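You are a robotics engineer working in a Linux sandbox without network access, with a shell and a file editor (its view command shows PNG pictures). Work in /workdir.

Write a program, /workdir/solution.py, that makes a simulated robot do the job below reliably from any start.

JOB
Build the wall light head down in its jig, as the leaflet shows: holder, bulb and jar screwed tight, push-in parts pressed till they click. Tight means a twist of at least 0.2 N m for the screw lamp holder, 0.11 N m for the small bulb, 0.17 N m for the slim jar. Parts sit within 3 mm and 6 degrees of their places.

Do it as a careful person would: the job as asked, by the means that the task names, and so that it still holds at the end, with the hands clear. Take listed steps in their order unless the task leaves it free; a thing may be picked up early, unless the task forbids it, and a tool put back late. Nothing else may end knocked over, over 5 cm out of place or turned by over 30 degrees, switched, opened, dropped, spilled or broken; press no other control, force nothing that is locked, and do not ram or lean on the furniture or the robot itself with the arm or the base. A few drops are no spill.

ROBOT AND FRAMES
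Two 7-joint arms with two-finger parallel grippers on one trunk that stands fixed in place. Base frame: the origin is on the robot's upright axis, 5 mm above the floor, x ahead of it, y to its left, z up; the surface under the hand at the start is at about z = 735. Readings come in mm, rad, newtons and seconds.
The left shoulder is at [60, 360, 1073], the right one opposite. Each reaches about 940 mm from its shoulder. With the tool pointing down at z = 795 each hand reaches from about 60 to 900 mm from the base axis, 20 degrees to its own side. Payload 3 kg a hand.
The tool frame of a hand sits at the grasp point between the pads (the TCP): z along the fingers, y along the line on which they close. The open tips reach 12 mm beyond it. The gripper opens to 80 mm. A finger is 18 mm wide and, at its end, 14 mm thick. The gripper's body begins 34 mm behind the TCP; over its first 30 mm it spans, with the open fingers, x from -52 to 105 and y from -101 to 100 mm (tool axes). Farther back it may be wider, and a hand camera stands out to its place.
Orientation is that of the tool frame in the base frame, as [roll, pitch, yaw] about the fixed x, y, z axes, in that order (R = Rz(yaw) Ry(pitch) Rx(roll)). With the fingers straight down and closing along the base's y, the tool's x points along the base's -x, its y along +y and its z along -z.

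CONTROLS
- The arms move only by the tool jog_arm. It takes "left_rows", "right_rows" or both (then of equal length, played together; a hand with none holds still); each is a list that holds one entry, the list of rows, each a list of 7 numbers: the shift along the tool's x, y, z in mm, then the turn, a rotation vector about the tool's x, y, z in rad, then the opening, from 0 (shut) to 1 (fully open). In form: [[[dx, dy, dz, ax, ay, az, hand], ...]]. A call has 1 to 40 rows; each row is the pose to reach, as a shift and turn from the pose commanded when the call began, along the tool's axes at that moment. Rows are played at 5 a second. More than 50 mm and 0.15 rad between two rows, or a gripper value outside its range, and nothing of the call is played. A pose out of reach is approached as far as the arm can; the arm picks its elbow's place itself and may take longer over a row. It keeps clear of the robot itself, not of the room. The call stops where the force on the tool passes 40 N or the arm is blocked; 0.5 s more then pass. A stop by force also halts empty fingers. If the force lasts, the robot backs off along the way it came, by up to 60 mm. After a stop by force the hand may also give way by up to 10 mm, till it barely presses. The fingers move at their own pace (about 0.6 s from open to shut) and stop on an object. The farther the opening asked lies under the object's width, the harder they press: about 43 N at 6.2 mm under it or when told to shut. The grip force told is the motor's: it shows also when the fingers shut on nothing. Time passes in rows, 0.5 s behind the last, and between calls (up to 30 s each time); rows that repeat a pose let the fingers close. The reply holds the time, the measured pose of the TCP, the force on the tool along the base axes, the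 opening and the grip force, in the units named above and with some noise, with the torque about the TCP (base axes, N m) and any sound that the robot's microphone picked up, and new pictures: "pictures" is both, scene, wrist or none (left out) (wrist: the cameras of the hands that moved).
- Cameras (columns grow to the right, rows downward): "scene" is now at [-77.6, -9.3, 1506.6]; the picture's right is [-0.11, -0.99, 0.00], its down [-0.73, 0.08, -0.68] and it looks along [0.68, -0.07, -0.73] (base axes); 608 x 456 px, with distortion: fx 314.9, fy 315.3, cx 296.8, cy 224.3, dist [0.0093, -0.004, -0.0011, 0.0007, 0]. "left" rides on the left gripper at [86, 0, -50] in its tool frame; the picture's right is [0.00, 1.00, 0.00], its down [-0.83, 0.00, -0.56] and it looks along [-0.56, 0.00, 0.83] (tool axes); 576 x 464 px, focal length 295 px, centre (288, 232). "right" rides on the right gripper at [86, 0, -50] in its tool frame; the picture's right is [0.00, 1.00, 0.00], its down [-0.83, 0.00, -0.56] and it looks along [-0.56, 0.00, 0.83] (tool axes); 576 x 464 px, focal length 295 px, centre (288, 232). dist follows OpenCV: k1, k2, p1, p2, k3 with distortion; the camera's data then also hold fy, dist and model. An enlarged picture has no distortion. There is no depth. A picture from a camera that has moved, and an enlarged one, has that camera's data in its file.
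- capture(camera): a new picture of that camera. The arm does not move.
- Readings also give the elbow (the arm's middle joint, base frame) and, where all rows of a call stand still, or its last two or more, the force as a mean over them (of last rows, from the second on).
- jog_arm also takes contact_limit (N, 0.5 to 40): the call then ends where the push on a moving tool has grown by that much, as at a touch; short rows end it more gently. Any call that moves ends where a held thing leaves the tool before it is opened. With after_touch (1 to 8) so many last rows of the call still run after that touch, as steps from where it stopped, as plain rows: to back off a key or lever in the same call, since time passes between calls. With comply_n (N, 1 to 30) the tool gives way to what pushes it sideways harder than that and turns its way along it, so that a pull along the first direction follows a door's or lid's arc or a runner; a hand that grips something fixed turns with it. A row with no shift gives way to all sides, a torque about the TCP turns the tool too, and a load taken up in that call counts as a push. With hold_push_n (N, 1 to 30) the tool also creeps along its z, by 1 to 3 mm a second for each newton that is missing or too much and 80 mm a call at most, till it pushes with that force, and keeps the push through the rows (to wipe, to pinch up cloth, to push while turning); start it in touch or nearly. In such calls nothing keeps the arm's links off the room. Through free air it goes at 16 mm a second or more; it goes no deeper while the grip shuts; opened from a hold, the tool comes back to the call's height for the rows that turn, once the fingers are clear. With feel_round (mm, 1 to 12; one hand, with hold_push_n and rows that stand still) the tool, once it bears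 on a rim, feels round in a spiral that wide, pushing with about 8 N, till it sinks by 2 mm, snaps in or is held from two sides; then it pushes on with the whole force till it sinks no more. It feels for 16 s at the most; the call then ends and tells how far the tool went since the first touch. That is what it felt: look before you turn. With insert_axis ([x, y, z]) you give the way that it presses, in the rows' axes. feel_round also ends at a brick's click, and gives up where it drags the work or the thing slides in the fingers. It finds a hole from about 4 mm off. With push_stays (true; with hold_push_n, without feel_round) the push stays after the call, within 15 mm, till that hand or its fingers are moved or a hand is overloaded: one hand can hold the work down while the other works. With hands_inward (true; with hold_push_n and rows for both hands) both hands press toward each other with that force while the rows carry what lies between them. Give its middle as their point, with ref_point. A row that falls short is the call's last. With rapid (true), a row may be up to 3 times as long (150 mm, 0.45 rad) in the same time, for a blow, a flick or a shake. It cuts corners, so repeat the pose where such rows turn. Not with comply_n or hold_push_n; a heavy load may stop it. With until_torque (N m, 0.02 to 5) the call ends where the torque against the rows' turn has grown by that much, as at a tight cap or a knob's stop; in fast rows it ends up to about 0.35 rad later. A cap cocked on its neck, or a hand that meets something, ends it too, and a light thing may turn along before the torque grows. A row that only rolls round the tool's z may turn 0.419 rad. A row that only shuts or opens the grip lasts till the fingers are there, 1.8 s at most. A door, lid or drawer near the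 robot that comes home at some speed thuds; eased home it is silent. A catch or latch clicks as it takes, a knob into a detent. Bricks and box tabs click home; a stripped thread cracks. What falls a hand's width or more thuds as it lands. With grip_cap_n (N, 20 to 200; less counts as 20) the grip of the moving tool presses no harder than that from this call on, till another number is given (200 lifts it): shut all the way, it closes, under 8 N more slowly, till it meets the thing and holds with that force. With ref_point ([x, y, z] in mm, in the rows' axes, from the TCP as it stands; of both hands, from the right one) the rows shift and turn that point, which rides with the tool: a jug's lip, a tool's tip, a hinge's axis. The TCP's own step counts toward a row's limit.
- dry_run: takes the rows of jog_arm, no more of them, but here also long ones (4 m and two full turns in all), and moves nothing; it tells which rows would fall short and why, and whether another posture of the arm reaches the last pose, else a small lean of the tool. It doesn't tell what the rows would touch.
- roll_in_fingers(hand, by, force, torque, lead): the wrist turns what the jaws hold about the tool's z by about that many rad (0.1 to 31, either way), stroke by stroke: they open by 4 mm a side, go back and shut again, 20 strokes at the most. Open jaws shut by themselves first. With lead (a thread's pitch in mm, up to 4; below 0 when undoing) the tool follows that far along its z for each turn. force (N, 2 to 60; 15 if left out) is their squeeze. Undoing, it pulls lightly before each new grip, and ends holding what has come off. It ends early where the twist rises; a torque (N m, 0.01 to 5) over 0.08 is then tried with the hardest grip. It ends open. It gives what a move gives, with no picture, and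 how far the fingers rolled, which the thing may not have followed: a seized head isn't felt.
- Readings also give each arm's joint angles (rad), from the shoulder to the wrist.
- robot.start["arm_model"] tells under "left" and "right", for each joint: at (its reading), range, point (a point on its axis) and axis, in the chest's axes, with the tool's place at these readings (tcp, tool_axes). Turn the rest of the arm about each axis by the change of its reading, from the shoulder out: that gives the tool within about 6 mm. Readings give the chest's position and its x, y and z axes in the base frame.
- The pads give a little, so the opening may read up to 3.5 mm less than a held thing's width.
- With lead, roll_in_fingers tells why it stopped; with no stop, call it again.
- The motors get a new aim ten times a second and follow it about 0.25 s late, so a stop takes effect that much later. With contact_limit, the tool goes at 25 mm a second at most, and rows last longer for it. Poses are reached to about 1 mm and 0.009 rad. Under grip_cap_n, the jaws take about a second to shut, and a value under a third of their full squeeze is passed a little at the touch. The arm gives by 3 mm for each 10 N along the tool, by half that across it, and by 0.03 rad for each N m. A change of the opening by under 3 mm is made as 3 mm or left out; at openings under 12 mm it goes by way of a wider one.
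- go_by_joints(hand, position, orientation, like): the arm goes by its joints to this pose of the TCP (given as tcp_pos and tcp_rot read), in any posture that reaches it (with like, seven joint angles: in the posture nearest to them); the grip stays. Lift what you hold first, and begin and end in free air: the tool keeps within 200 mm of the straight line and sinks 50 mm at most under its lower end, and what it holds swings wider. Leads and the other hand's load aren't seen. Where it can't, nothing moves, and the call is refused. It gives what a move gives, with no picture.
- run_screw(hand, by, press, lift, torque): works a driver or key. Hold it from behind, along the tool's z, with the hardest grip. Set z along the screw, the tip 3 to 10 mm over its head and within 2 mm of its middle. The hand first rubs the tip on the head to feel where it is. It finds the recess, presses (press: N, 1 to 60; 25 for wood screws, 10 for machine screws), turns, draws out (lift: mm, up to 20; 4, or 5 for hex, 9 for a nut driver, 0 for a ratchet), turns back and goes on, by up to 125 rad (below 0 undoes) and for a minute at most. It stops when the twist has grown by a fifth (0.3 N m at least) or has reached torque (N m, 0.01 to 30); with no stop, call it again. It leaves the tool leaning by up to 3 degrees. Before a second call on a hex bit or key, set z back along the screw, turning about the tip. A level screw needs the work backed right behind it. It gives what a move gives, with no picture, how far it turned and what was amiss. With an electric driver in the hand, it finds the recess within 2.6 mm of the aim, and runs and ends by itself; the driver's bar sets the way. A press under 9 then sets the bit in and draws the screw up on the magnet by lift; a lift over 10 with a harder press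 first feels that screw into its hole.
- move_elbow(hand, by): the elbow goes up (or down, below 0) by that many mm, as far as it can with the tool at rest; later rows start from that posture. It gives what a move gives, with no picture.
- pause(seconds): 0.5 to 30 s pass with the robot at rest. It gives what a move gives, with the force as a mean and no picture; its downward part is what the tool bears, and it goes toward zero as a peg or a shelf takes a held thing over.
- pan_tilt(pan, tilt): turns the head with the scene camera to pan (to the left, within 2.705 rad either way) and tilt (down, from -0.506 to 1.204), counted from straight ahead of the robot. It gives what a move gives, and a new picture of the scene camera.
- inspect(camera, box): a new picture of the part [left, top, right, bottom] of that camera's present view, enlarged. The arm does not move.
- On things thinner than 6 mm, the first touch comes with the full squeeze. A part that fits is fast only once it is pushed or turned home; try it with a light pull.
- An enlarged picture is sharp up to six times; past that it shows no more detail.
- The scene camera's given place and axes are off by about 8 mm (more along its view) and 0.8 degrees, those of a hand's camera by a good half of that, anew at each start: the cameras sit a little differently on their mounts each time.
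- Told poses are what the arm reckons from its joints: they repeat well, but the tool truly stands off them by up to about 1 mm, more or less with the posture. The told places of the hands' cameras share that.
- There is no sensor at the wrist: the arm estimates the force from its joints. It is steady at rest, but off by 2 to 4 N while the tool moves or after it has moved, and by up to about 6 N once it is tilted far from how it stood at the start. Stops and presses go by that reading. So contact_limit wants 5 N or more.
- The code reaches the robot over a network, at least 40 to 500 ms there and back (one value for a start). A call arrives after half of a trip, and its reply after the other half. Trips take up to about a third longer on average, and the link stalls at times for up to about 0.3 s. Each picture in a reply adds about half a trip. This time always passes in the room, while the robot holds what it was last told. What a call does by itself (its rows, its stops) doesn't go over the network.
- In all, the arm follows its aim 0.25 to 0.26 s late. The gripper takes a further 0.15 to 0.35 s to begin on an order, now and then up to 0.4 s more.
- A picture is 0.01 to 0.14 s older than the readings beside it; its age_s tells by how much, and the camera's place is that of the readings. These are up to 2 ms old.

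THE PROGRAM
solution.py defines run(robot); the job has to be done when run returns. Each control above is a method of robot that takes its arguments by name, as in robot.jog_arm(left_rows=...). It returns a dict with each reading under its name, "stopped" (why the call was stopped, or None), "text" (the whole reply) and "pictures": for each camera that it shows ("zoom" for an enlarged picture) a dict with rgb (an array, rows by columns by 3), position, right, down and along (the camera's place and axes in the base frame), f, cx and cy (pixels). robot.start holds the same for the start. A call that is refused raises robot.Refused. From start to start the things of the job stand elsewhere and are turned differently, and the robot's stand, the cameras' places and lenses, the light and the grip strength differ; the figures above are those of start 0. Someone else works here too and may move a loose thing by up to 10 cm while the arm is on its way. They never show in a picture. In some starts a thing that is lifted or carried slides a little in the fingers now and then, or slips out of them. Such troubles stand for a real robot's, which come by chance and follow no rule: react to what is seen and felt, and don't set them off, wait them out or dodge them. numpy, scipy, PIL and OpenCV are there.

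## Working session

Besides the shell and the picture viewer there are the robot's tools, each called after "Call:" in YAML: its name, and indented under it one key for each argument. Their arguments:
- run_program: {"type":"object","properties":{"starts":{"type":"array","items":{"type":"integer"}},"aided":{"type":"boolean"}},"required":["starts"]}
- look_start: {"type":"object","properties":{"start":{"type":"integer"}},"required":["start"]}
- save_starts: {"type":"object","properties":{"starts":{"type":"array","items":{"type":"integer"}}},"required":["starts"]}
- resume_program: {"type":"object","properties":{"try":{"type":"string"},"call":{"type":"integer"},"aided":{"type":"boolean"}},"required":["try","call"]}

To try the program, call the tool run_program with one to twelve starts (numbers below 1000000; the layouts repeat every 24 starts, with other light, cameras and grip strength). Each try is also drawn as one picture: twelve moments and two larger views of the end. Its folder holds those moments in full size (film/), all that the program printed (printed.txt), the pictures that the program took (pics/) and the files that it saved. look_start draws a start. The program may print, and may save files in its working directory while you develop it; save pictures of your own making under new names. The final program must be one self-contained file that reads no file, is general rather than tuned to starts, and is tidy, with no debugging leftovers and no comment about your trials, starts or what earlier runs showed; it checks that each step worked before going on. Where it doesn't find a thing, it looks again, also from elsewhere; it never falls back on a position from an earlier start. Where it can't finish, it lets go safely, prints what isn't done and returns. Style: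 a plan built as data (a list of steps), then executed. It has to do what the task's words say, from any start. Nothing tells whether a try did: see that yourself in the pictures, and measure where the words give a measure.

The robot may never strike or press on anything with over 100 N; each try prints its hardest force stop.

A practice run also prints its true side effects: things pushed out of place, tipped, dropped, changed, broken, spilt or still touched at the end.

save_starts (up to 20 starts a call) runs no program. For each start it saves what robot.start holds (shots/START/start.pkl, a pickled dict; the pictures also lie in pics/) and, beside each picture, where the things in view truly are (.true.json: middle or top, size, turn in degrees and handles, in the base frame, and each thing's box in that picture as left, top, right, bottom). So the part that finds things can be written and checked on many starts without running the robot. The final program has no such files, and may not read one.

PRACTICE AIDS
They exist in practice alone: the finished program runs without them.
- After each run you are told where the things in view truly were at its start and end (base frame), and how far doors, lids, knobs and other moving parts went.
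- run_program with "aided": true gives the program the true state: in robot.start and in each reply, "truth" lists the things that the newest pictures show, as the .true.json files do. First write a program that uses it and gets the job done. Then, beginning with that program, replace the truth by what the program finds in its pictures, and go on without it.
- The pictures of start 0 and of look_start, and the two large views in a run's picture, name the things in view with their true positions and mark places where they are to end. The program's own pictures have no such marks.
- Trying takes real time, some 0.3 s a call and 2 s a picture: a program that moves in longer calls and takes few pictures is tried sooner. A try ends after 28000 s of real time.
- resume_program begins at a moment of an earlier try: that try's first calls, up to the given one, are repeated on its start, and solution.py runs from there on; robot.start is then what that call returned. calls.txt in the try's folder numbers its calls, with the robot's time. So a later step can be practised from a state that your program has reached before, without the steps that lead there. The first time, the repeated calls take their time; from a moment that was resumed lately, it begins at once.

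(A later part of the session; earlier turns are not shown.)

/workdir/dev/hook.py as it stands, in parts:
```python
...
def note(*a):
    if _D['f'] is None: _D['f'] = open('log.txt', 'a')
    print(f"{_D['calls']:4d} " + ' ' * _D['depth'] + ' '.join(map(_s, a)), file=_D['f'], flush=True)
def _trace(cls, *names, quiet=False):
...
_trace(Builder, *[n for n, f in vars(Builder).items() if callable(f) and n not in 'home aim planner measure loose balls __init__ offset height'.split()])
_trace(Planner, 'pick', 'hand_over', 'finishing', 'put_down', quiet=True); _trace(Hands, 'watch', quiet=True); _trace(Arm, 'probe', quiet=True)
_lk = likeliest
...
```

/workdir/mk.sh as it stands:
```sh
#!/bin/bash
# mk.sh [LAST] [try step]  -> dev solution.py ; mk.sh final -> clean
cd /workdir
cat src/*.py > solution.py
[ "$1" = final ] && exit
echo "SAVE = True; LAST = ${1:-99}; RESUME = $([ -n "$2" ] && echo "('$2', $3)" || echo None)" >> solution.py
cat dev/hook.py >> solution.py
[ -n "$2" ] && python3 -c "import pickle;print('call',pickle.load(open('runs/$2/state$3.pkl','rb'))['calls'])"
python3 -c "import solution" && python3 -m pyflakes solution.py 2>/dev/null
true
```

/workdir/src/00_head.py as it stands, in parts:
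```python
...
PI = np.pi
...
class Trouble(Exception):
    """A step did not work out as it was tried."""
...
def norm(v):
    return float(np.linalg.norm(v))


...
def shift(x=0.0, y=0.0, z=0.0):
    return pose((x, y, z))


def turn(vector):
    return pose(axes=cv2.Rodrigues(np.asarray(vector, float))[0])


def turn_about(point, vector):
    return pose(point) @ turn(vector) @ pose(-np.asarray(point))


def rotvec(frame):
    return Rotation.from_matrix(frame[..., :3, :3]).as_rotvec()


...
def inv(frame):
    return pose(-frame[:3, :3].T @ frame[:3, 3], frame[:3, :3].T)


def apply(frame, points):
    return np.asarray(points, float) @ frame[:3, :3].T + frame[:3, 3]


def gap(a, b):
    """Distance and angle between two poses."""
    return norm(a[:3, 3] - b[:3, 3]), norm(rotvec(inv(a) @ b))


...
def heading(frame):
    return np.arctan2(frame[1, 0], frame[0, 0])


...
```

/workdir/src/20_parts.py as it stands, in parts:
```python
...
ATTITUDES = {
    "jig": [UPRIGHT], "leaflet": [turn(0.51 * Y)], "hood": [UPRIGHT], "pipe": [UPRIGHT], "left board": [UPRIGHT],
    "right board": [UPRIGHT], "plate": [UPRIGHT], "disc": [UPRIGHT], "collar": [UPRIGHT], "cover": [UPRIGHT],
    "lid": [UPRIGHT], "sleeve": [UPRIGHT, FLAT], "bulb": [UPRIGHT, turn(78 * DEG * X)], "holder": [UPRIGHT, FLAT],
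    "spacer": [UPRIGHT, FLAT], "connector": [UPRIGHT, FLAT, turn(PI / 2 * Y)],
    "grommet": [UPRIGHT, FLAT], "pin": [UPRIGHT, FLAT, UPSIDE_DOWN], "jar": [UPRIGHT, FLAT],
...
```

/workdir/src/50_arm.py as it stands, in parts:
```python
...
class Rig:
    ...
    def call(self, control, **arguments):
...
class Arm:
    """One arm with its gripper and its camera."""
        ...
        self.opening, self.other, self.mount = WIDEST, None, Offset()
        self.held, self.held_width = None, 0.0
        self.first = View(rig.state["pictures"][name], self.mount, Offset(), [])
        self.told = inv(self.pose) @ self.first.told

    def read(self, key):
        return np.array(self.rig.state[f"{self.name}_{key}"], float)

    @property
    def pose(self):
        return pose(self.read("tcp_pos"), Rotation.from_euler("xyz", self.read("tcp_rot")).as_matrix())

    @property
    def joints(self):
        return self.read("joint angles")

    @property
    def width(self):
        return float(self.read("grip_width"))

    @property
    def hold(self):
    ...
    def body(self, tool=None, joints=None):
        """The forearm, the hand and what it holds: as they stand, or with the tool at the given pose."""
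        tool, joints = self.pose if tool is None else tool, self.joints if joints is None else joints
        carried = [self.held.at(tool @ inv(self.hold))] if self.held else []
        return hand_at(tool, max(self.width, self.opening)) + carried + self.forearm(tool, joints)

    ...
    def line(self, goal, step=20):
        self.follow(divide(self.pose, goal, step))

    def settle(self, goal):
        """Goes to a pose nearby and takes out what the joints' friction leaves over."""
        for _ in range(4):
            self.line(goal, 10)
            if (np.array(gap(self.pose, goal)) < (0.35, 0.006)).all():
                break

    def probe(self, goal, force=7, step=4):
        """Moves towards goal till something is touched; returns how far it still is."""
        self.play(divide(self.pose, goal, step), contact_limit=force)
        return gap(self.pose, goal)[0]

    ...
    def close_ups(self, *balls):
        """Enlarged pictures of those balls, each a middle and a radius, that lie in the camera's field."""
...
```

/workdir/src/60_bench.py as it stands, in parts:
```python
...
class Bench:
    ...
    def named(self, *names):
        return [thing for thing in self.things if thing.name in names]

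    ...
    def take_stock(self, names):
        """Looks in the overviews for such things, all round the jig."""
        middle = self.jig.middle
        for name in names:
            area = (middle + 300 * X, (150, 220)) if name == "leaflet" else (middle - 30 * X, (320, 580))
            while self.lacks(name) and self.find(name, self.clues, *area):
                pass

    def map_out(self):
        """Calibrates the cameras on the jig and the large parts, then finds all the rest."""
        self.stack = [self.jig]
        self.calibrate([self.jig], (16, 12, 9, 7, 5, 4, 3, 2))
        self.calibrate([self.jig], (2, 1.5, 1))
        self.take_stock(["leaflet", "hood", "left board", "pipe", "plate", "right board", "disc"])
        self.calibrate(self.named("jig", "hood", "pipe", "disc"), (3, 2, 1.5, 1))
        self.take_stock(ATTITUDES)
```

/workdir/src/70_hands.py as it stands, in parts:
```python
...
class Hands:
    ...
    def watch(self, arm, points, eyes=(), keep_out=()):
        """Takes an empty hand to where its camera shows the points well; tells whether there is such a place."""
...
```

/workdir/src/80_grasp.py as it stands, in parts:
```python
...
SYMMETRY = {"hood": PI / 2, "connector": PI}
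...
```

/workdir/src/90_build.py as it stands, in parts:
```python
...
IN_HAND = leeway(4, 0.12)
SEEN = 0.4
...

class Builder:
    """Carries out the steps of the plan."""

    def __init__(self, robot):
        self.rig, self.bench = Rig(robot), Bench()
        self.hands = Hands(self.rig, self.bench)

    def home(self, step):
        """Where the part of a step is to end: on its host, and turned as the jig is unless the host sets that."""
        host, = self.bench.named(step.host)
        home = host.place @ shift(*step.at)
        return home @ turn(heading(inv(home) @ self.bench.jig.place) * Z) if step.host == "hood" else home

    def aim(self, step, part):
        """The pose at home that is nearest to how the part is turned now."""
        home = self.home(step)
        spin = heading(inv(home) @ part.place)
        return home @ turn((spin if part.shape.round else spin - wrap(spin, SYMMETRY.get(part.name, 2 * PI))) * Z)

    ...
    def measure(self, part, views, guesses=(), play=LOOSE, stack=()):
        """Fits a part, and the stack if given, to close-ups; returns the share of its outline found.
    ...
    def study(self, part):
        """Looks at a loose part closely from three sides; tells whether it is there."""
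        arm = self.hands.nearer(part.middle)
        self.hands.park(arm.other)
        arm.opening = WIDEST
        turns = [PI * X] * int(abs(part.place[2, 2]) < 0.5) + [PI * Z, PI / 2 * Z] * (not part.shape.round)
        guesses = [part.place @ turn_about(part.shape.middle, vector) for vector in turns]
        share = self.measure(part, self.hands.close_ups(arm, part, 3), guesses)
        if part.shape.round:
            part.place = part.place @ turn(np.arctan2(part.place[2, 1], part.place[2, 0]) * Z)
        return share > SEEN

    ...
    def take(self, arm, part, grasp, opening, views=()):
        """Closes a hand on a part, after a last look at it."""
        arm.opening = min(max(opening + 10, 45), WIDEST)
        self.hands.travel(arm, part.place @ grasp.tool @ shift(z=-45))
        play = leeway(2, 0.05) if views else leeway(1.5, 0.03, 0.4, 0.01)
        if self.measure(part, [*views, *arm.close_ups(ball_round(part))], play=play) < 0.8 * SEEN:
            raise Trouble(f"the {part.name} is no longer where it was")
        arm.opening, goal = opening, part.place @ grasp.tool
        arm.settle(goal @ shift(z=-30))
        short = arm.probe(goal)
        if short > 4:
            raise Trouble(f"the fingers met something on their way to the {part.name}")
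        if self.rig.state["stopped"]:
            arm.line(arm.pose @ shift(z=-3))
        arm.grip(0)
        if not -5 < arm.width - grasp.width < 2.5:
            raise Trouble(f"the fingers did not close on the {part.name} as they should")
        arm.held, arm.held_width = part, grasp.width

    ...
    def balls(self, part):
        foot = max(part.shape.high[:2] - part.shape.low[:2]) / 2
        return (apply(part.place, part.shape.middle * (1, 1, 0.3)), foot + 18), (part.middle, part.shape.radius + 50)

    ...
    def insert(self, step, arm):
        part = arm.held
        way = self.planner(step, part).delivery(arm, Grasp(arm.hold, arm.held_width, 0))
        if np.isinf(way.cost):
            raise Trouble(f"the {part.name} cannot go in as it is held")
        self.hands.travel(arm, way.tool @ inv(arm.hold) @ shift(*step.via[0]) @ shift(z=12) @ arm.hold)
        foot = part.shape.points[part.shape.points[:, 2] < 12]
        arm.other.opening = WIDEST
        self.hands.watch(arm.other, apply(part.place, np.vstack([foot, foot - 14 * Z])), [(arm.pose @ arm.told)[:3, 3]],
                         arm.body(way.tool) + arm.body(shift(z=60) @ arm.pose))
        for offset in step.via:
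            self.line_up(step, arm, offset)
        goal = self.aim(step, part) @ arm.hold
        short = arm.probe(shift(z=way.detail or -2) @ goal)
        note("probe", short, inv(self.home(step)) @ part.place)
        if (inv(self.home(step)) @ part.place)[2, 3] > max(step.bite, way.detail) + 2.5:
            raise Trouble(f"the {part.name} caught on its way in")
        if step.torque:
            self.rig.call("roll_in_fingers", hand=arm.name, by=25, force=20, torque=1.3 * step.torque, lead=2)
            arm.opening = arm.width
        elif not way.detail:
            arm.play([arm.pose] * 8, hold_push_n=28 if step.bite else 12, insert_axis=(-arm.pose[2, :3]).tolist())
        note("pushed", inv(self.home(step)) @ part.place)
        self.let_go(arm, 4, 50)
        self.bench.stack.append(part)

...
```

```bash
cd /workdir && cat > ed.py <<'E'
import glob
def sub(old,new,files=None):
    hits=[f for f in (files or sorted(glob.glob('/workdir/src/*.py'))+['/workdir/dev/hook.py']) if old in open(f).read()]
    n=sum(open(f).read().count(old) for f in hits)
    if n!=1: print('!!! matches',n,old[:70]); return
    s=open(hits[0]).read(); open(hits[0],'w').write(s.replace(old,new))
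def method(name,new,file=None):
    """replace def name (method or function) by new text"""
    import re
    hits=[(f,m) for f in sorted(glob.glob(f'/workdir/src/{file or ""}*.py')) for m in re.finditer(r'^( *)def '+name+r'\(',open(f).read(),re.M)]
    if len(hits)!=1: print('!!! defs',len(hits),name); return
    f,m=hits[0]; s=open(f).read(); lines=s[m.start():].split('\n'); k=1
    while k<len(lines) and (not lines[k].strip() or len(lines[k])-len(lines[k].lstrip())>len(m.group(1))): k+=1
    while not lines[k-1].strip(): k-=1
    rest='\n'.join(lines[k:])
    open(f,'w').write(s[:m.start()]+(new.strip('\n')+'\n'+rest if new else rest.lstrip('\n')))
E
python3 - <<'E'
from ed import *
method('settle','''
    def creep(self, goal, way):
        """Comes up to goal along a direction, in ever shorter legs that take out what the joints' friction leaves."""
        for back in (4, 2.2, 1.2, 0.6, 0.3, 0):
            self.line(pose(-back * way) @ goal, 10)
            if back < 3 and norm(np.cross((goal - self.pose)[:3, 3], way)) < 0.25:
                break
''')
sub("arm.settle(goal @ shift(z=-30))","arm.creep(goal @ shift(z=-24), goal[:3, 2])")
method('line_up','''
    def line_up(self, step, arm, offset, views=()):
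        """Brings the held part to an offset from its home, as both cameras show it."""
        part = arm.held
        for _ in range(4):
            guesses = twins(part) if views else []
            views = [*views, *arm.other.close_ups(*self.balls(part)), *arm.close_ups(*self.balls(part))]
            if self.measure(part, views, guesses, IN_HAND, self.bench.stack) < 0.8 * SEEN:
                raise Trouble(f"the {part.name} does not show in the hand")
            goal, views = self.aim(step, part) @ shift(*offset), []
            if (np.array(gap(part.place, goal)) < (2.5, 0.04)).all():
                return
            arm.line(goal @ arm.hold, 8)
''')
sub('''        self.hands.watch(arm.other, apply(part.place, np.vstack([foot, foot - 14 * Z])), [(arm.pose @ arm.told)[:3, 3]],
                         arm.body(way.tool) + arm.body(shift(z=60) @ arm.pose))
        for offset in step.via:
            self.line_up(step, arm, offset)
        goal = self.aim(step, part) @ arm.hold
''','''        points, keep_out = apply(part.place, np.vstack([foot, foot - 14 * Z])), arm.body(way.tool) + arm.body(shift(z=60) @ arm.pose)
        eyes, views = [arm.eye], []
        if part.name in SYMMETRY:
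            self.hands.watch(arm.other, points, eyes)
            eyes, views = [arm.eye, arm.other.eye], arm.other.close_ups(*self.balls(part))
        self.hands.watch(arm.other, points, eyes, keep_out)
        self.line_up(step, arm, step.via[0], views)
        for offset in step.via[1:]:
            arm.probe(self.aim(step, part) @ shift(*offset) @ arm.hold)
            self.line_up(step, arm, offset)
        goal = self.aim(step, part) @ arm.hold
        arm.creep(shift(z=step.entry + 0.5) @ goal, -Z)
        note("crept", inv(self.home(step)) @ part.place)
''')
sub('''        turns = [PI * X] * int(abs(part.place[2, 2]) < 0.5) + [PI * Z, PI / 2 * Z] * (not part.shape.round)
        guesses = [part.place @ turn_about(part.shape.middle, vector) for vector in turns]
        share = self.measure(part, self.hands.close_ups(arm, part, 3), guesses)
''','''        share = self.measure(part, self.hands.close_ups(arm, part, 3), twins(part))
''')
sub('''class Builder:''','''def twins(part):
    """The poses in which a part looks much as it does in its present one."""
    turns = [PI * X] if abs(part.place[2, 2]) < 0.5 else []
    if not part.shape.round:
        turns += [share * SYMMETRY.get(part.name, 2 * PI) * Z for share in (0.25, 0.5, 0.75)]
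    return [part.place @ turn_about(part.shape.middle, vector) for vector in turns]


class Builder:''')
sub('''    @property
    def hold(self):''','''    @property
    def eye(self):
        return (self.pose @ self.told)[:3, 3]

    @property
    def hold(self):''')
sub('''        self.take_stock(ATTITUDES)
''','''        self.take_stock(ATTITUDES)
        for hood, board in zip(self.named("hood"), self.named("left board")):
            hood.place = hood.place @ turn(heading(inv(hood.place) @ board.place) * Z)
''')
sub("_trace(Planner,","_ln = Arm.line\ndef _l(self, goal, step=20):\n    _ln(self, goal, step)\n    if step == 10: note('  res', (self.pose - goal)[:3, 3], rotvec(self.pose @ inv(goal)) * 1000)\nArm.line = _l\n_trace(Planner,")
E
cat > src/25_plan.py <<'E'


# ---------------------------------------------------------------- the plan

# The part goes to the point at of its host. It is lined up at each of the offsets via on the way there, engages at
# the height entry, may be let go to slide the last fall by itself, and is pushed or screwed home over the last bite.
Step = namedtuple("Step", "part host at via entry fall bite torque", defaults=[0, 0, 0])
PLAN = [
    Step("hood", "jig", (0, 0, 20), [(0, 0, 45)], 16),
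    Step("disc", "hood", (0, 0, 52), [(0, 0, 107)], 98, fall=50),
    Step("spacer", "hood", (0, 0, 72), [(0, 0, 86)], 78, fall=6),
    Step("disc", "hood", (0, 0, 116), [(0, 0, 43)], 34, fall=3),
    Step("lid", "hood", (0, 0, 136), [(0, 0, 22)], 14, fall=3),
    Step("holder", "hood", (0, 0, 139), [(0, 0, 20)], 11, bite=10, torque=0.2),
    Step("sleeve", "holder", (0, 0, 0), [(0, 0, 45)], 37, fall=3),
    Step("pipe", "hood", (0, 0, 52), [(0, 0, 130), (0, 0, 80)], 70, fall=10),
    Step("connector", "pipe", (70, 15, 22), [(0, 0, 22)], 10.3, fall=10, bite=8),
    Step("connector", "pipe", (70, -15, 22), [(0, 0, 22)], 10.3, fall=10, bite=8),
    Step("cover", "pipe", (70, 0, 34), [(0, 0, 27)], 6, fall=3, bite=5),
    Step("grommet", "cover", (0, -14, 31), [(0, 0, 17)], 9, bite=6),
    Step("plate", "pipe", (83.3, 0, 0), [(3, 0, 68), (3, 0, 45)], 37, fall=3, bite=10),
    Step("pin", "plate", (-3, 19, 53), [(0, 0, 23)], 15, fall=6, bite=8),
    Step("bulb", "holder", (0, 0, 18), [(0, 0, 27)], 19, bite=12, torque=0.11),
    Step("jar", "lid", (0, 0, 3), [(0, 0, 88), (0, 0, 32)], 12, bite=10, torque=0.17),
    Step("collar", "pipe", (0, 0, 103), [(0, 0, 86)], 72, fall=28, bite=6),
]
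E
./mk.sh; cat > lg <<'E'
#!/bin/bash
# lg run [from-step-regex] : compact log
awk -v s="===== step ${2:-0} " 'index($0,s){p=1} p' /workdir/runs/$1/log.txt | grep -vE "${3:- find | res |watch -> True|^ *[0-9]+ +(locate|study|carry_out|pick_up|take|line_up|let_go|height_of) }" | sed -E 's/^ +//; s/  +/ /g' | cut -c1-${4:-200}
E
chmod +x lg
```

```text
(no output)
```

Call:
run_program:
  starts: [15,14]
  aided: true

```text
start 15: the program ran to its end; ended at 615 s after 363 calls; force stops 0; side effects: none; picture: runs/012_start15/film.png
truly, at the start (base frame, mm): lamp jig middle [621.0, -12.0, 787.0], turned 94.0 degrees; cone hood middle [622.0, 355.0, 822.0], turned -89.0 degrees; centring disc middle [689.0, 161.0, 757.0], turned -57.0 degrees; centring disc middle [531.0, 208.0, 757.0], turned -89.0 degrees; spacer tube middle [522.0, 340.0, 769.0], turned 121.0 degrees; drilled lid middle [509.0, 412.0, 754.0], turned 156.0 degrees; sealing sleeve middle [457.0, 300.0, 758.0], turned 159.0 degrees; bracket pipe middle [680.0, -283.0, 802.0], turned 99.0 degrees; wall plate middle [548.0, -433.0, 797.0], turned -85.0 degrees; screw lamp holder middle [419.0, 374.0, 765.0], turned -89.0 degrees; small bulb middle [366.0, 183.0, 753.0], turned -122.0 degrees; slim jar middle [676.0, -413.0, 794.0], turned -85.0 degrees; trim collar middle [494.0, -223.0, 759.0], turned 87.0 degrees; lever connector middle [372.0, -239.0, 748.0], turned 179.0 degrees; lever connector middle [477.0, -384.0, 754.0], turned -15.0 degrees; bracket cover middle [575.0, -371.0, 767.0], turned 111.0 degrees
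truly, at the end (base frame, mm): lamp jig middle [621.0, -12.0, 787.0], turned 94.0 degrees; cone hood middle [621.0, -22.0, 831.0], turned -90.0 degrees; centring disc middle [621.0, -21.0, 818.0], turned -92.0 degrees; centring disc middle [622.0, -22.0, 882.0], turned -108.0 degrees; spacer tube middle [622.0, -22.0, 850.0], turned 84.0 degrees; drilled lid middle [621.0, -22.0, 899.0], turned 94.0 degrees; sealing sleeve middle [457.0, 300.0, 758.0], turned 159.0 degrees; bracket pipe middle [680.0, -283.0, 802.0], turned 99.0 degrees; wall plate middle [548.0, -433.0, 797.0], turned -85.0 degrees; screw lamp holder middle [621.0, -22.0, 917.0], turned -39.0 degrees; small bulb middle [366.0, 183.0, 753.0], turned -122.0 degrees; slim jar middle [676.0, -413.0, 794.0], turned -85.0 degrees; trim collar middle [494.0, -223.0, 759.0], turned 87.0 degrees; lever connector middle [372.0, -239.0, 748.0], turned 179.0 degrees; lever connector middle [477.0, -384.0, 754.0], turned -15.0 degrees; bracket cover middle [575.0, -371.0, 767.0], turned 111.0 degrees
CRASH Trouble("the arms are in each other's way")
step 6 t 615 cpu 175

start 14: the program ran to its end; ended at 179 s after 116 calls; force stops 0; side effects: none; picture: runs/012_start14/film.png
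truly, at the start (base frame, mm): lamp jig middle [554.0, -101.0, 783.0], turned -42.0 degrees; cone hood middle [692.0, 265.0, 818.0], turned -94.0 degrees; centring disc middle [784.0, 79.0, 749.0], turned -70.0 degrees; centring disc middle [658.0, 122.0, 753.0], turned 155.0 degrees; spacer tube middle [572.0, 226.0, 765.0], turned -94.0 degrees; drilled lid middle [567.0, 302.0, 751.0], turned -94.0 degrees; sealing sleeve middle [520.0, 221.0, 754.0], turned 91.0 degrees; bracket pipe middle [795.0, -394.0, 789.0], turned -95.0 degrees; wall plate middle [557.0, -479.0, 793.0], turned -91.0 degrees; screw lamp holder middle [492.0, 302.0, 762.0], turned -94.0 degrees; small bulb middle [461.0, 114.0, 759.0], turned 94.0 degrees; slim jar middle [687.0, -474.0, 791.0], turned -91.0 degrees; trim collar middle [556.0, -303.0, 756.0], turned -91.0 degrees; lever connector middle [428.0, -376.0, 750.0], turned -177.0 degrees; lever connector middle [493.0, -526.0, 745.0], turned -90.0 degrees; bracket cover middle [524.0, -412.0, 763.0], turned 103.0 degrees
truly, at the end (base frame, mm): lamp jig middle [554.0, -101.0, 783.0], turned -42.0 degrees; cone hood middle [692.0, 265.0, 818.0], turned -94.0 degrees; centring disc middle [784.0, 79.0, 749.0], turned -70.0 degrees; centring disc middle [658.0, 122.0, 753.0], turned 155.0 degrees; spacer tube middle [572.0, 226.0, 765.0], turned -94.0 degrees; drilled lid middle [567.0, 302.0, 751.0], turned -94.0 degrees; sealing sleeve middle [520.0, 221.0, 754.0], turned 91.0 degrees; bracket pipe middle [795.0, -394.0, 789.0], turned -95.0 degrees; wall plate middle [557.0, -479.0, 793.0], turned -91.0 degrees; screw lamp holder middle [492.0, 302.0, 762.0], turned -94.0 degrees; small bulb middle [464.0, 115.0, 759.0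], turned 23.0 degrees; slim jar middle [687.0, -474.0, 791.0], turned -91.0 degrees; trim collar middle [556.0, -303.0, 756.0], turned -91.0 degrees; lever connector middle [428.0, -376.0, 750.0], turned -177.0 degrees; lever connector middle [493.0, -526.0, 745.0], turned -90.0 degrees; bracket cover middle [524.0, -412.0, 763.0], turned 103.0 degrees
CRASH Trouble('the left hand fell short: stopped in row 4 (left hand): the held thing left the tool; the c
step 0 t 179 cpu 156
```

```bash
cd /workdir; ./lg 012_start15 0 "" 330 | sed 's/the force on the tool changed by as much as was asked; the commanded pose now lies on the row.s line, as far along as the tool got/touch/' | grep -v 'grip.* 80'; echo; ./lg 012_start14 0 "" 300 | head -9; grep ' res ' runs/012_start15/log.txt | head -24 | sed -E 's/ +/ /g' | tr '\n' ';'
```

```text
98 ===== step 0 hood t=92 cpu=132
105 m001 hood 3 share 0.89 moved [ 0.3 -1.2 -0.1] 0.1deg truth err [-0. 0.4 0.1] tilt 0.1/0
105 pick -> (0.04 left <622.0 355.3 882.7|0.0 0.1 115.9> (G(w9.8 t-0 z136) 23.80 4))
107 m002 hood 1 share 0.90 moved [-0.1 0.5 0.4] 0.2deg truth err [-0.1 0.9 0.4] tilt 0.3/0
110 # jog_arm left {'contact_limit': 7} F [ 0.8 -0.1 2.3] w 24.00
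110 probe -> 0.82
111 grip left 0 -> 9.50 27.00
112 insert hood left
121 m003 hood 6 share 0.81 moved [0.2 0.5 0.4] 0.1deg truth err [0.5 0.5 0.3] tilt 0.4/1
126 m004 hood 4 share 0.87 moved [-0.1 -0.5 -0.2] 0.1deg truth err [0.5 0.7 0.2] tilt 0.2/0
132 crept <-0.2 -0.2 16.2|0.0 -0.1 180.0>
133 # jog_arm left {'contact_limit': 7} F [ 0.6 -0.4 0.9] w 9.50
133 probe -> 0.59
133 probe 0.59 <-0.1 -0.7 -1.8|-0.1 0.0 -179.9>
134 # jog_arm left {'hold_push_n': 12} F [-3.2 2.4 10.4] w 9.50
134 pushed <-0.3 -0.4 -2.0|-0.2 0.1 180.0>
135 grip left 13.80 -> 13.50 0.10
142 m005 hood 4 share 0.80 moved [ 0.8 0.1 -2.1] 0.1deg truth err [1.1 0.6 0. ] tilt 0.2/0
142 verify 0.80 <-0.4 0.1 -1.6|-0.0 0.0 -0.1>
142 ===== step 1 disc t=189 cpu=137
142 pick -> (9.71 right <530.7 209.3 767.1|-1.6 -0.8 -84.1> (G(w26 t-0 z20) 40 4))
142 pick -> (9.67 left <689.3 161.6 766.8|0.0 0.0 125.8> (G(w26 t-0 z20) 40 4))
149 m006 disc 3 share 0.88 moved [-0.2 -0.2 0.2] 0.1deg truth err [ 0.1 0.4 -0.1] tilt 0.1/0
149 pick -> (9.67 left <689.1 161.4 766.9|0.1 0.0 125.6> (G(w26 t-0 z20) 40 4))
151 m007 disc 1 share 0.91 moved [0.3 0.1 0.1] 0.1deg truth err [0.3 0.5 0.1] tilt 0.0/0
157 # jog_arm left {'contact_limit': 7} F [ 0.8 -0.3 1.6] w 39.50
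157 probe -> 0.37
158 grip left 0 -> 25.20 26.70
159 insert disc left
165 m008 disc 4 share 0.88 moved [ 0.2 0.1 -0.1] 0.2deg truth err [0.8 0.7 0.8] tilt 0.5/1
170 m009 disc 4 share 0.88 moved [0.4 0.6 0.6] 0.0deg truth err [0.5 1.1 0.6] tilt 0.3/0
173 crept <0.6 0.2 99.2|0.1 -0.1 -19.2>
174 # jog_arm left {'contact_limit': 7} F [ 1.7 -0.7 1.2] w 25.20
174 probe -> 0.59
174 probe 0.59 <0.4 0.3 45.3|0.1 -0.1 -18.5>
174 pushed <0.4 0.3 45.3|0.1 -0.1 -18.5>
175 grip left 30 -> 30.20 0.00
182 m010 disc 4 share 0.88 moved [-0.7 0.2 0.3] 0.2deg truth err [-0.2 0.4 0.2] tilt 0.0/0
182 verify 0.88 <0.4 0.5 0.1|-0.1 0.2 0.0>
182 ===== step 2 spacer t=269 cpu=160
189 m011 spacer 3 share 0.90 moved [ 0.4 -1.2 -0.1] 0.1deg truth err [ 0.2 -0. -0.1] tilt 0.1/0
189 pick -> (0.30 left <522.2 339.9 793.9|0.1 0.0 126.2> (G(w20 t-0 z47) 34 4))
191 m012 spacer 1 share 0.88 moved [ 0.2 0.9 -0.1] 0.2deg truth err [ 0.3 0.8 -0.3] tilt 0.3/0
194 # jog_arm left {'contact_limit': 7} F [ 1.3 -0.4 1.4] w 34.00
194 probe -> 0.54
195 grip left 0 -> 19.00 27.10
196 insert spacer left
202 m013 spacer 4 share 0.80 moved [ 0.4 -0.3 0.4] 0.8deg truth err [0.2 0.7 0.9] tilt 0.9/1
207 m014 spacer 4 share 0.83 moved [ 0. -0.1 0.8] 0.2deg truth err [ 0.6 -0.1 0.8] tilt 0.4/0
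213 crept <0.6 0.6 79.0|0.1 -0.0 -31.2>
214 # jog_arm left {'contact_limit': 7} F [-0.1 -0.8 6.5] w 19.00
214 probe -> 3.05
214 probe 3.05 <-0.5 -0.6 0.9|0.1 0.0 -31.2>
215 # jog_arm left {'hold_push_n': 12} F [-3.6 2. 12.7] w 19.00
215 pushed <-0.7 -0.8 0.9|0.1 0.0 -31.2>
216 grip left 24 -> 24.00 0.00
223 m015 spacer 4 share 0.85 moved [ 0.7 -0.4 0.4] 0.4deg truth err [0.2 0.4 0.1] tilt 0.1/0
223 verify 0.85 <-0.0 -0.6 0.2|-0.2 0.4 0.0>
223 ===== step 3 disc t=332 cpu=163
230 m016 disc 3 share 0.91 moved [ 0.1 -0.7 -0.4] 1.8deg truth err [-0. 0.4 -0.3] tilt 0.1/0
230 pick -> (0.10 right <531.0 208.4 766.7|0.1 0.0 -84.8> (G(w26 t-0 z20) 40 4))
233 m017 disc 1 share 0.75 moved [-0.1 0.1 0.2] 0.3deg truth err [-0.1 0.5 -0.1] tilt 0.2/0
240 # jog_arm right {'contact_limit': 7} F [-1.6 1.8 0.8] w 40.00
240 probe -> 0.63
241 grip right 0 -> 25.20 27.10
242 insert disc right
248 m018 disc 4 share 0.79 moved [-0.7 0. -0. ] 0.2deg truth err [0.5 0.2 0.5] tilt 0.5/0
253 m019 disc 4 share 0.82 moved [-0. -0.2 0. ] 0.0deg truth err [-0.5 0.4 0.7] tilt 0.5/1
256 crept <-0.0 0.1 35.8|-0.1 0.2 4.0>
257 # jog_arm right {'contact_limit': 7} F [-1.3 -0.4 4.8] w 25.20
257 probe -> 2.45
257 probe 2.45 <-0.4 -0.5 0.4|-0.1 0.2 4.1>
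258 # jog_arm right {'hold_push_n': 12} F [-4. -1.9 11.9] w 25.20
258 pushed <0.3 -0.9 -0.0|-0.2 0.2 4.1>
259 grip right 30 -> 30.20 0.10
266 m020 disc 4 share 0.90 moved [ 0.8 0.6 -0.2] 0.1deg truth err [-0.1 0.7 -0.4] tilt 0.2/0
266 verify 0.90 <-0.0 -0.6 0.1|-0.0 -0.0 -0.0>
266 ===== step 4 lid t=400 cpu=167
273 m021 lid 3 share 0.89 moved [ 0.6 -1. 0.3] 1.5deg truth err [-0.3 0.2 0.3] tilt 0.1/0
273 pick -> (0.25 left <508.7 412.2 761.2|-0.1 -0.0 152.9> (G(w51.8 t-0 z14) 65.80 4))
275 m022 lid 1 share 0.86 moved [-0.2 0.3 0.2] 0.2deg truth err [-0.4 0.5 0.5] tilt 0.1/0
282 # jog_arm left {'contact_limit': 7} F [-0.3 0.6 2.1] w 66.00
282 probe -> 0.70
283 grip left 0 -> 51.20 26.80
284 insert lid left
290 m023 lid 4 share 0.69 moved [-0.1 -0.1 -0.5] 1.8deg truth err [ 0.5 0.1 -0.3] tilt 1.8/0
295 m024 lid 4 share 0.66 moved [-0. -0.1 -0.3] 0.3deg truth err [ 0.6 -0. -0.3] tilt 0.2/2
300 crept <-0.1 -0.1 14.8|0.1 0.3 117.0>
301 # jog_arm left {'contact_limit': 7} F [ 1.7 -1.6 2.9] w 51.20
301 probe -> 1.70
301 probe 1.70 <-0.2 -0.1 -0.3|-0.1 -0.1 116.5>
302 # jog_arm left {'hold_push_n': 12} F [ 0.7 -1.1 11.2] w 51.20
302 pushed <-0.7 0.0 -0.5|-0.2 0.1 116.5>
303 grip left 55.80 -> 56.20 0.10
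310 m025 lid 4 share 0.86 moved [-0.5 -0.4 0.3] 0.2deg truth err [0.2 0.6 0.7] tilt 0.2/0
310 verify 0.86 <0.1 0.0 0.1|0.1 0.2 -0.0>
310 ===== step 5 holder t=468 cpu=170
317 m026 holder 3 share 0.91 moved [ 0.6 -1.1 -0.3] 0.1deg truth err [ 0.3 -0.1 0.1] tilt 0.2/0
317 pick -> (1.25 left <419.3 374.0 777.6|-0.1 0.1 -178.3> (G(w27 t-0 z31) 41 4))
319 m027 holder 1 share 0.91 moved [0.1 0.7 0.3] 0.3deg truth err [0.4 0.6 0.3] tilt 0.4/0
326 # jog_arm left {'contact_limit': 7} F [ 1.4 -1.8 1.5] w 41.00
326 probe -> 0.72
327 grip left 0 -> 27.00 27.20
328 insert holder left
334 m028 holder 4 share 0.85 moved [ 0.5 -0.3 0.5] 0.2deg truth err [0.4 0.1 0.9] tilt 0.3/0
339 m029 holder 4 share 0.86 moved [-0.1 0.3 -0.1] 0.2deg truth err [0.6 0.5 0.5] tilt 0.5/0
345 crept <-0.4 -0.5 11.7|0.0 0.1 66.0>
346 # jog_arm left {'contact_limit': 7} STOP stopped in row 4 (left hand): touch {'stopped in row 4 (left hand)': "the force on the tool changed by as much as was asked; the commanded pose now lies on the 
346 probe -> 8.37
346 probe 8.37 <-0.2 -0.2 6.4|0.0 0.1 66.0>
347 # roll_in_fingers left {'hand': 'left', 'by': 25, 'force': 20, 'torque': 0.26, 'lead': 2} {'fingers rolled': 9.809, 'strokes': 8} F [ 1.4 -0.6 0.3] w 42.00
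347 pushed <-1.2 0.4 3.9|-0.1 -0.4 -32.4>
348 grip left 42.00 -> 42.00 0.10
355 m030 holder 4 share 0.95 moved [-0.3 -0.6 4.1] 0.1deg truth err [0.4 0.4 0.5] tilt 0.1/0
355 verify 0.95 <0.1 0.1 4.5|-0.2 0.0 0.0>
355 ===== step 6 sleeve t=595 cpu=174
362 m031 sleeve 3 share 0.93 moved [ 0.5 -0.6 -0.4] 0.6deg truth err [ 0.1 0.1 -0.3] tilt 0.5/0
362 pick -> (0.13 right <457.2 300.0 772.2|0.4 0.2 -82.7> (G(w36 t-0 z26) 50 4))
363 TROUBLE take the arms are in each other's way
363 CRASH
Traceback (most recent call last):
File "solution.py", line 1784, in run
try: _run(robot)
~~~~^^^^^^^
File "solution.py", line 1669, in run
builder.carry_out(step)
~~~~~~~~~~~~~~~~~^^^^^^
File "solution.py", line 1763, in _co
_carry(self, step); _save(self, i + 1)
~~~~~~^^^^^^^^^^^^
File "solution.py", line 1696, in g
try: r = f(self, *a, **k)
~^^^^^^^^^^^^^^^
File "solution.py", line 1653, in carry_out
arm = self.pick_up(step, part)
File "solution.py", line 1696, in g
try: r = f(self, *a, **k)
~^^^^^^^^^^^^^^^
File "solution.py", line 1563, in pick_up
self.take(way.arm, part, *way.detail[:2])
~~~~~~~~~^^^^^^^^^^^^^^^^^^^^^^^^^^^^^^^^
File "solution.py", line 1696, in g
try: r = f(self, *a, **k)
~^^^^^^^^^^^^^^^
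File "solution.py", line 1543, in take
self.hands.travel(arm, part.place @ grasp.tool @ shift(z=-45))
~~~~~~~~~~~~~~~~~^^^^^^^^^^^^^^^^^^^^^^^^^^^^^^^^^^^^^^^^^^^^^
File "solution.py", line 1188, in travel
self.drive(arm, route)
~~~~~~~~~~^^^^^^^^^^^^
File "solution.py", line 1192, in drive
raise Trouble("the arms are in each other's way")
<run_path>.Trouble: the arms are in each other's way


98 ===== step 0 hood t=112 cpu=153
105 m001 hood 3 share 0.91 moved [-0.2 -1.3 -0.4] 0.0deg truth err [-0.4 -0.6 0.8] tilt 0.0/0
105 pick -> (0.04 left <691.6 264.3 879.4|0.0 -0.0 131.3> (G(w9.8 t-0 z136) 23.80 4))
107 m002 hood 1 share 0.90 moved [0.1 0.2 0.2] 0.3deg truth err [-0.3 -0.4 0.9] tilt 0.3/0
114 # jog_arm left {'contact_limit': 7} F [ 0.3 -1.1 0.7] w 24.00
114 probe -> 0.47
115 grip left 0 -> 9.20 37.30
116 # jog_arm left {} STOP stopped in row 4 (left hand): the held thing left the tool; the commanded pose is now the measured one {'stopped in row 4 (left hand)': 'the held thing left the tool; the commanded pose is now the measured one'} F [0.3 0.6 0.4] w 0.00
116 TROUBLE pick_up the left hand fell short: stopped in row 4 (left hand): the held thing left the tool; the commanded pose is now the measured one
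 108 res [-0.2 0.1 0.3] [-1.5 -4.7 0.3]; 109 res [-0.1 0.1 -0.2] [-2.8 4.9 0.3]; 112 res [-0.5 0.6 -0.4] [-1.8 -0.9 0. ]; 127 res [-0.5 -0.7 0.2] [-0. -1.2 2. ]; 128 res [ 0.6 0.4 -0.7] [ 1.7 -0.1 -9. ]; 129 res [-0.7 -0.4 0.6] [ 1.7 -0.2 1. ]; 130 res [ 0.2 -0.5 -0.1] [ 1.7 -0.2 -0. ]; 131 res [-0.5 0.5 0.2] [0.3 0.3 1. ]; 132 res [ 0.3 -0.4 -0.3] [ 1.2 0.8 -0. ]; 152 res [-0.2 0.2 -0.1] [ 2.5 -0.5 -0.2]; 153 res [ 0.7 -0.3 0. ] [ 2.5 -0.5 -0.2]; 154 res [-0.2 0.2 -0.3] [-6.2 -0.3 -0.2]; 155 res [-0.2 -0.3 0.4] [ 2.5 -0.5 -0.2]; 156 res [-0.2 -0.1 -0.3] [ 2.5 -0.5 -0.2]; 159 res [-0.2 0. -0.9] [0.8 0.6 0. ]; 171 res [0.4 0.2 0.5] [ 4.6 -1.7 2. ]; 172 res [ 0.1 -0.2 0.1] [-4.4 -2.5 2. ]; 173 res [ 0. 0.2 -0.5] [ 2.3 2.1 -7. ]; 192 res [-0.1 -0.3 0.3] [ 1.4 -2.2 -1.6]; 193 res [ 0.1 0.2 -0.5] [ 0.9 0.1 -1.6]; 196 res [-0.5 0.1 -0.7] [0. 0. 0.]; 208 res [ 0.7 -0.8 0.4] [0.3 2.2 0. ]; 209 res [-0.4 0.7 0.4] [-0.2 -5.8 -0. ]; 210 res [-0.4 -0.5 -0.1] [-0.6 1.2 0. ];
```

```bash
cd /workdir && cat > tx <<'E'
#!/bin/bash
# tx run call... : the telling part of replies
r=$1; shift; for n in "$@"; do grep -E "^$n " /workdir/runs/$r/texts.txt | sed -E 's/ ; left_tcp_pos.*head pan, tilt: \[[^]]*\]//' | cut -c1-900; done
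E
chmod +x tx; ./tx 012_start15 134 175 346 347; python3 -c "
import cv2,numpy as np
a=cv2.imread('runs/012_start15/m/029.jpg');b=cv2.imread('runs/012_start15/m/030.jpg')
cv2.imwrite('v/a.png',np.hstack([a[:,:576],a[:,1152:1728],b[:,1152:1728]]))"
```

```text
134 jog_arm {'hold_push_n': 12} t: 180.3
175 jog_arm {} t: 261.0
346 jog_arm {'contact_limit': 7} t: 528.0 ; stopped in row 4 (left hand): the force on the tool changed by as much as was asked; the commanded pose now lies on the row's line, as far along as the tool got
347 roll_in_fingers {'hand': 'left', 'by': 25, 'force': 20, 'torque': 0.26, 'lead': 2} t: 587.1 ; fingers rolled: 9.809 ; strokes: 8
```

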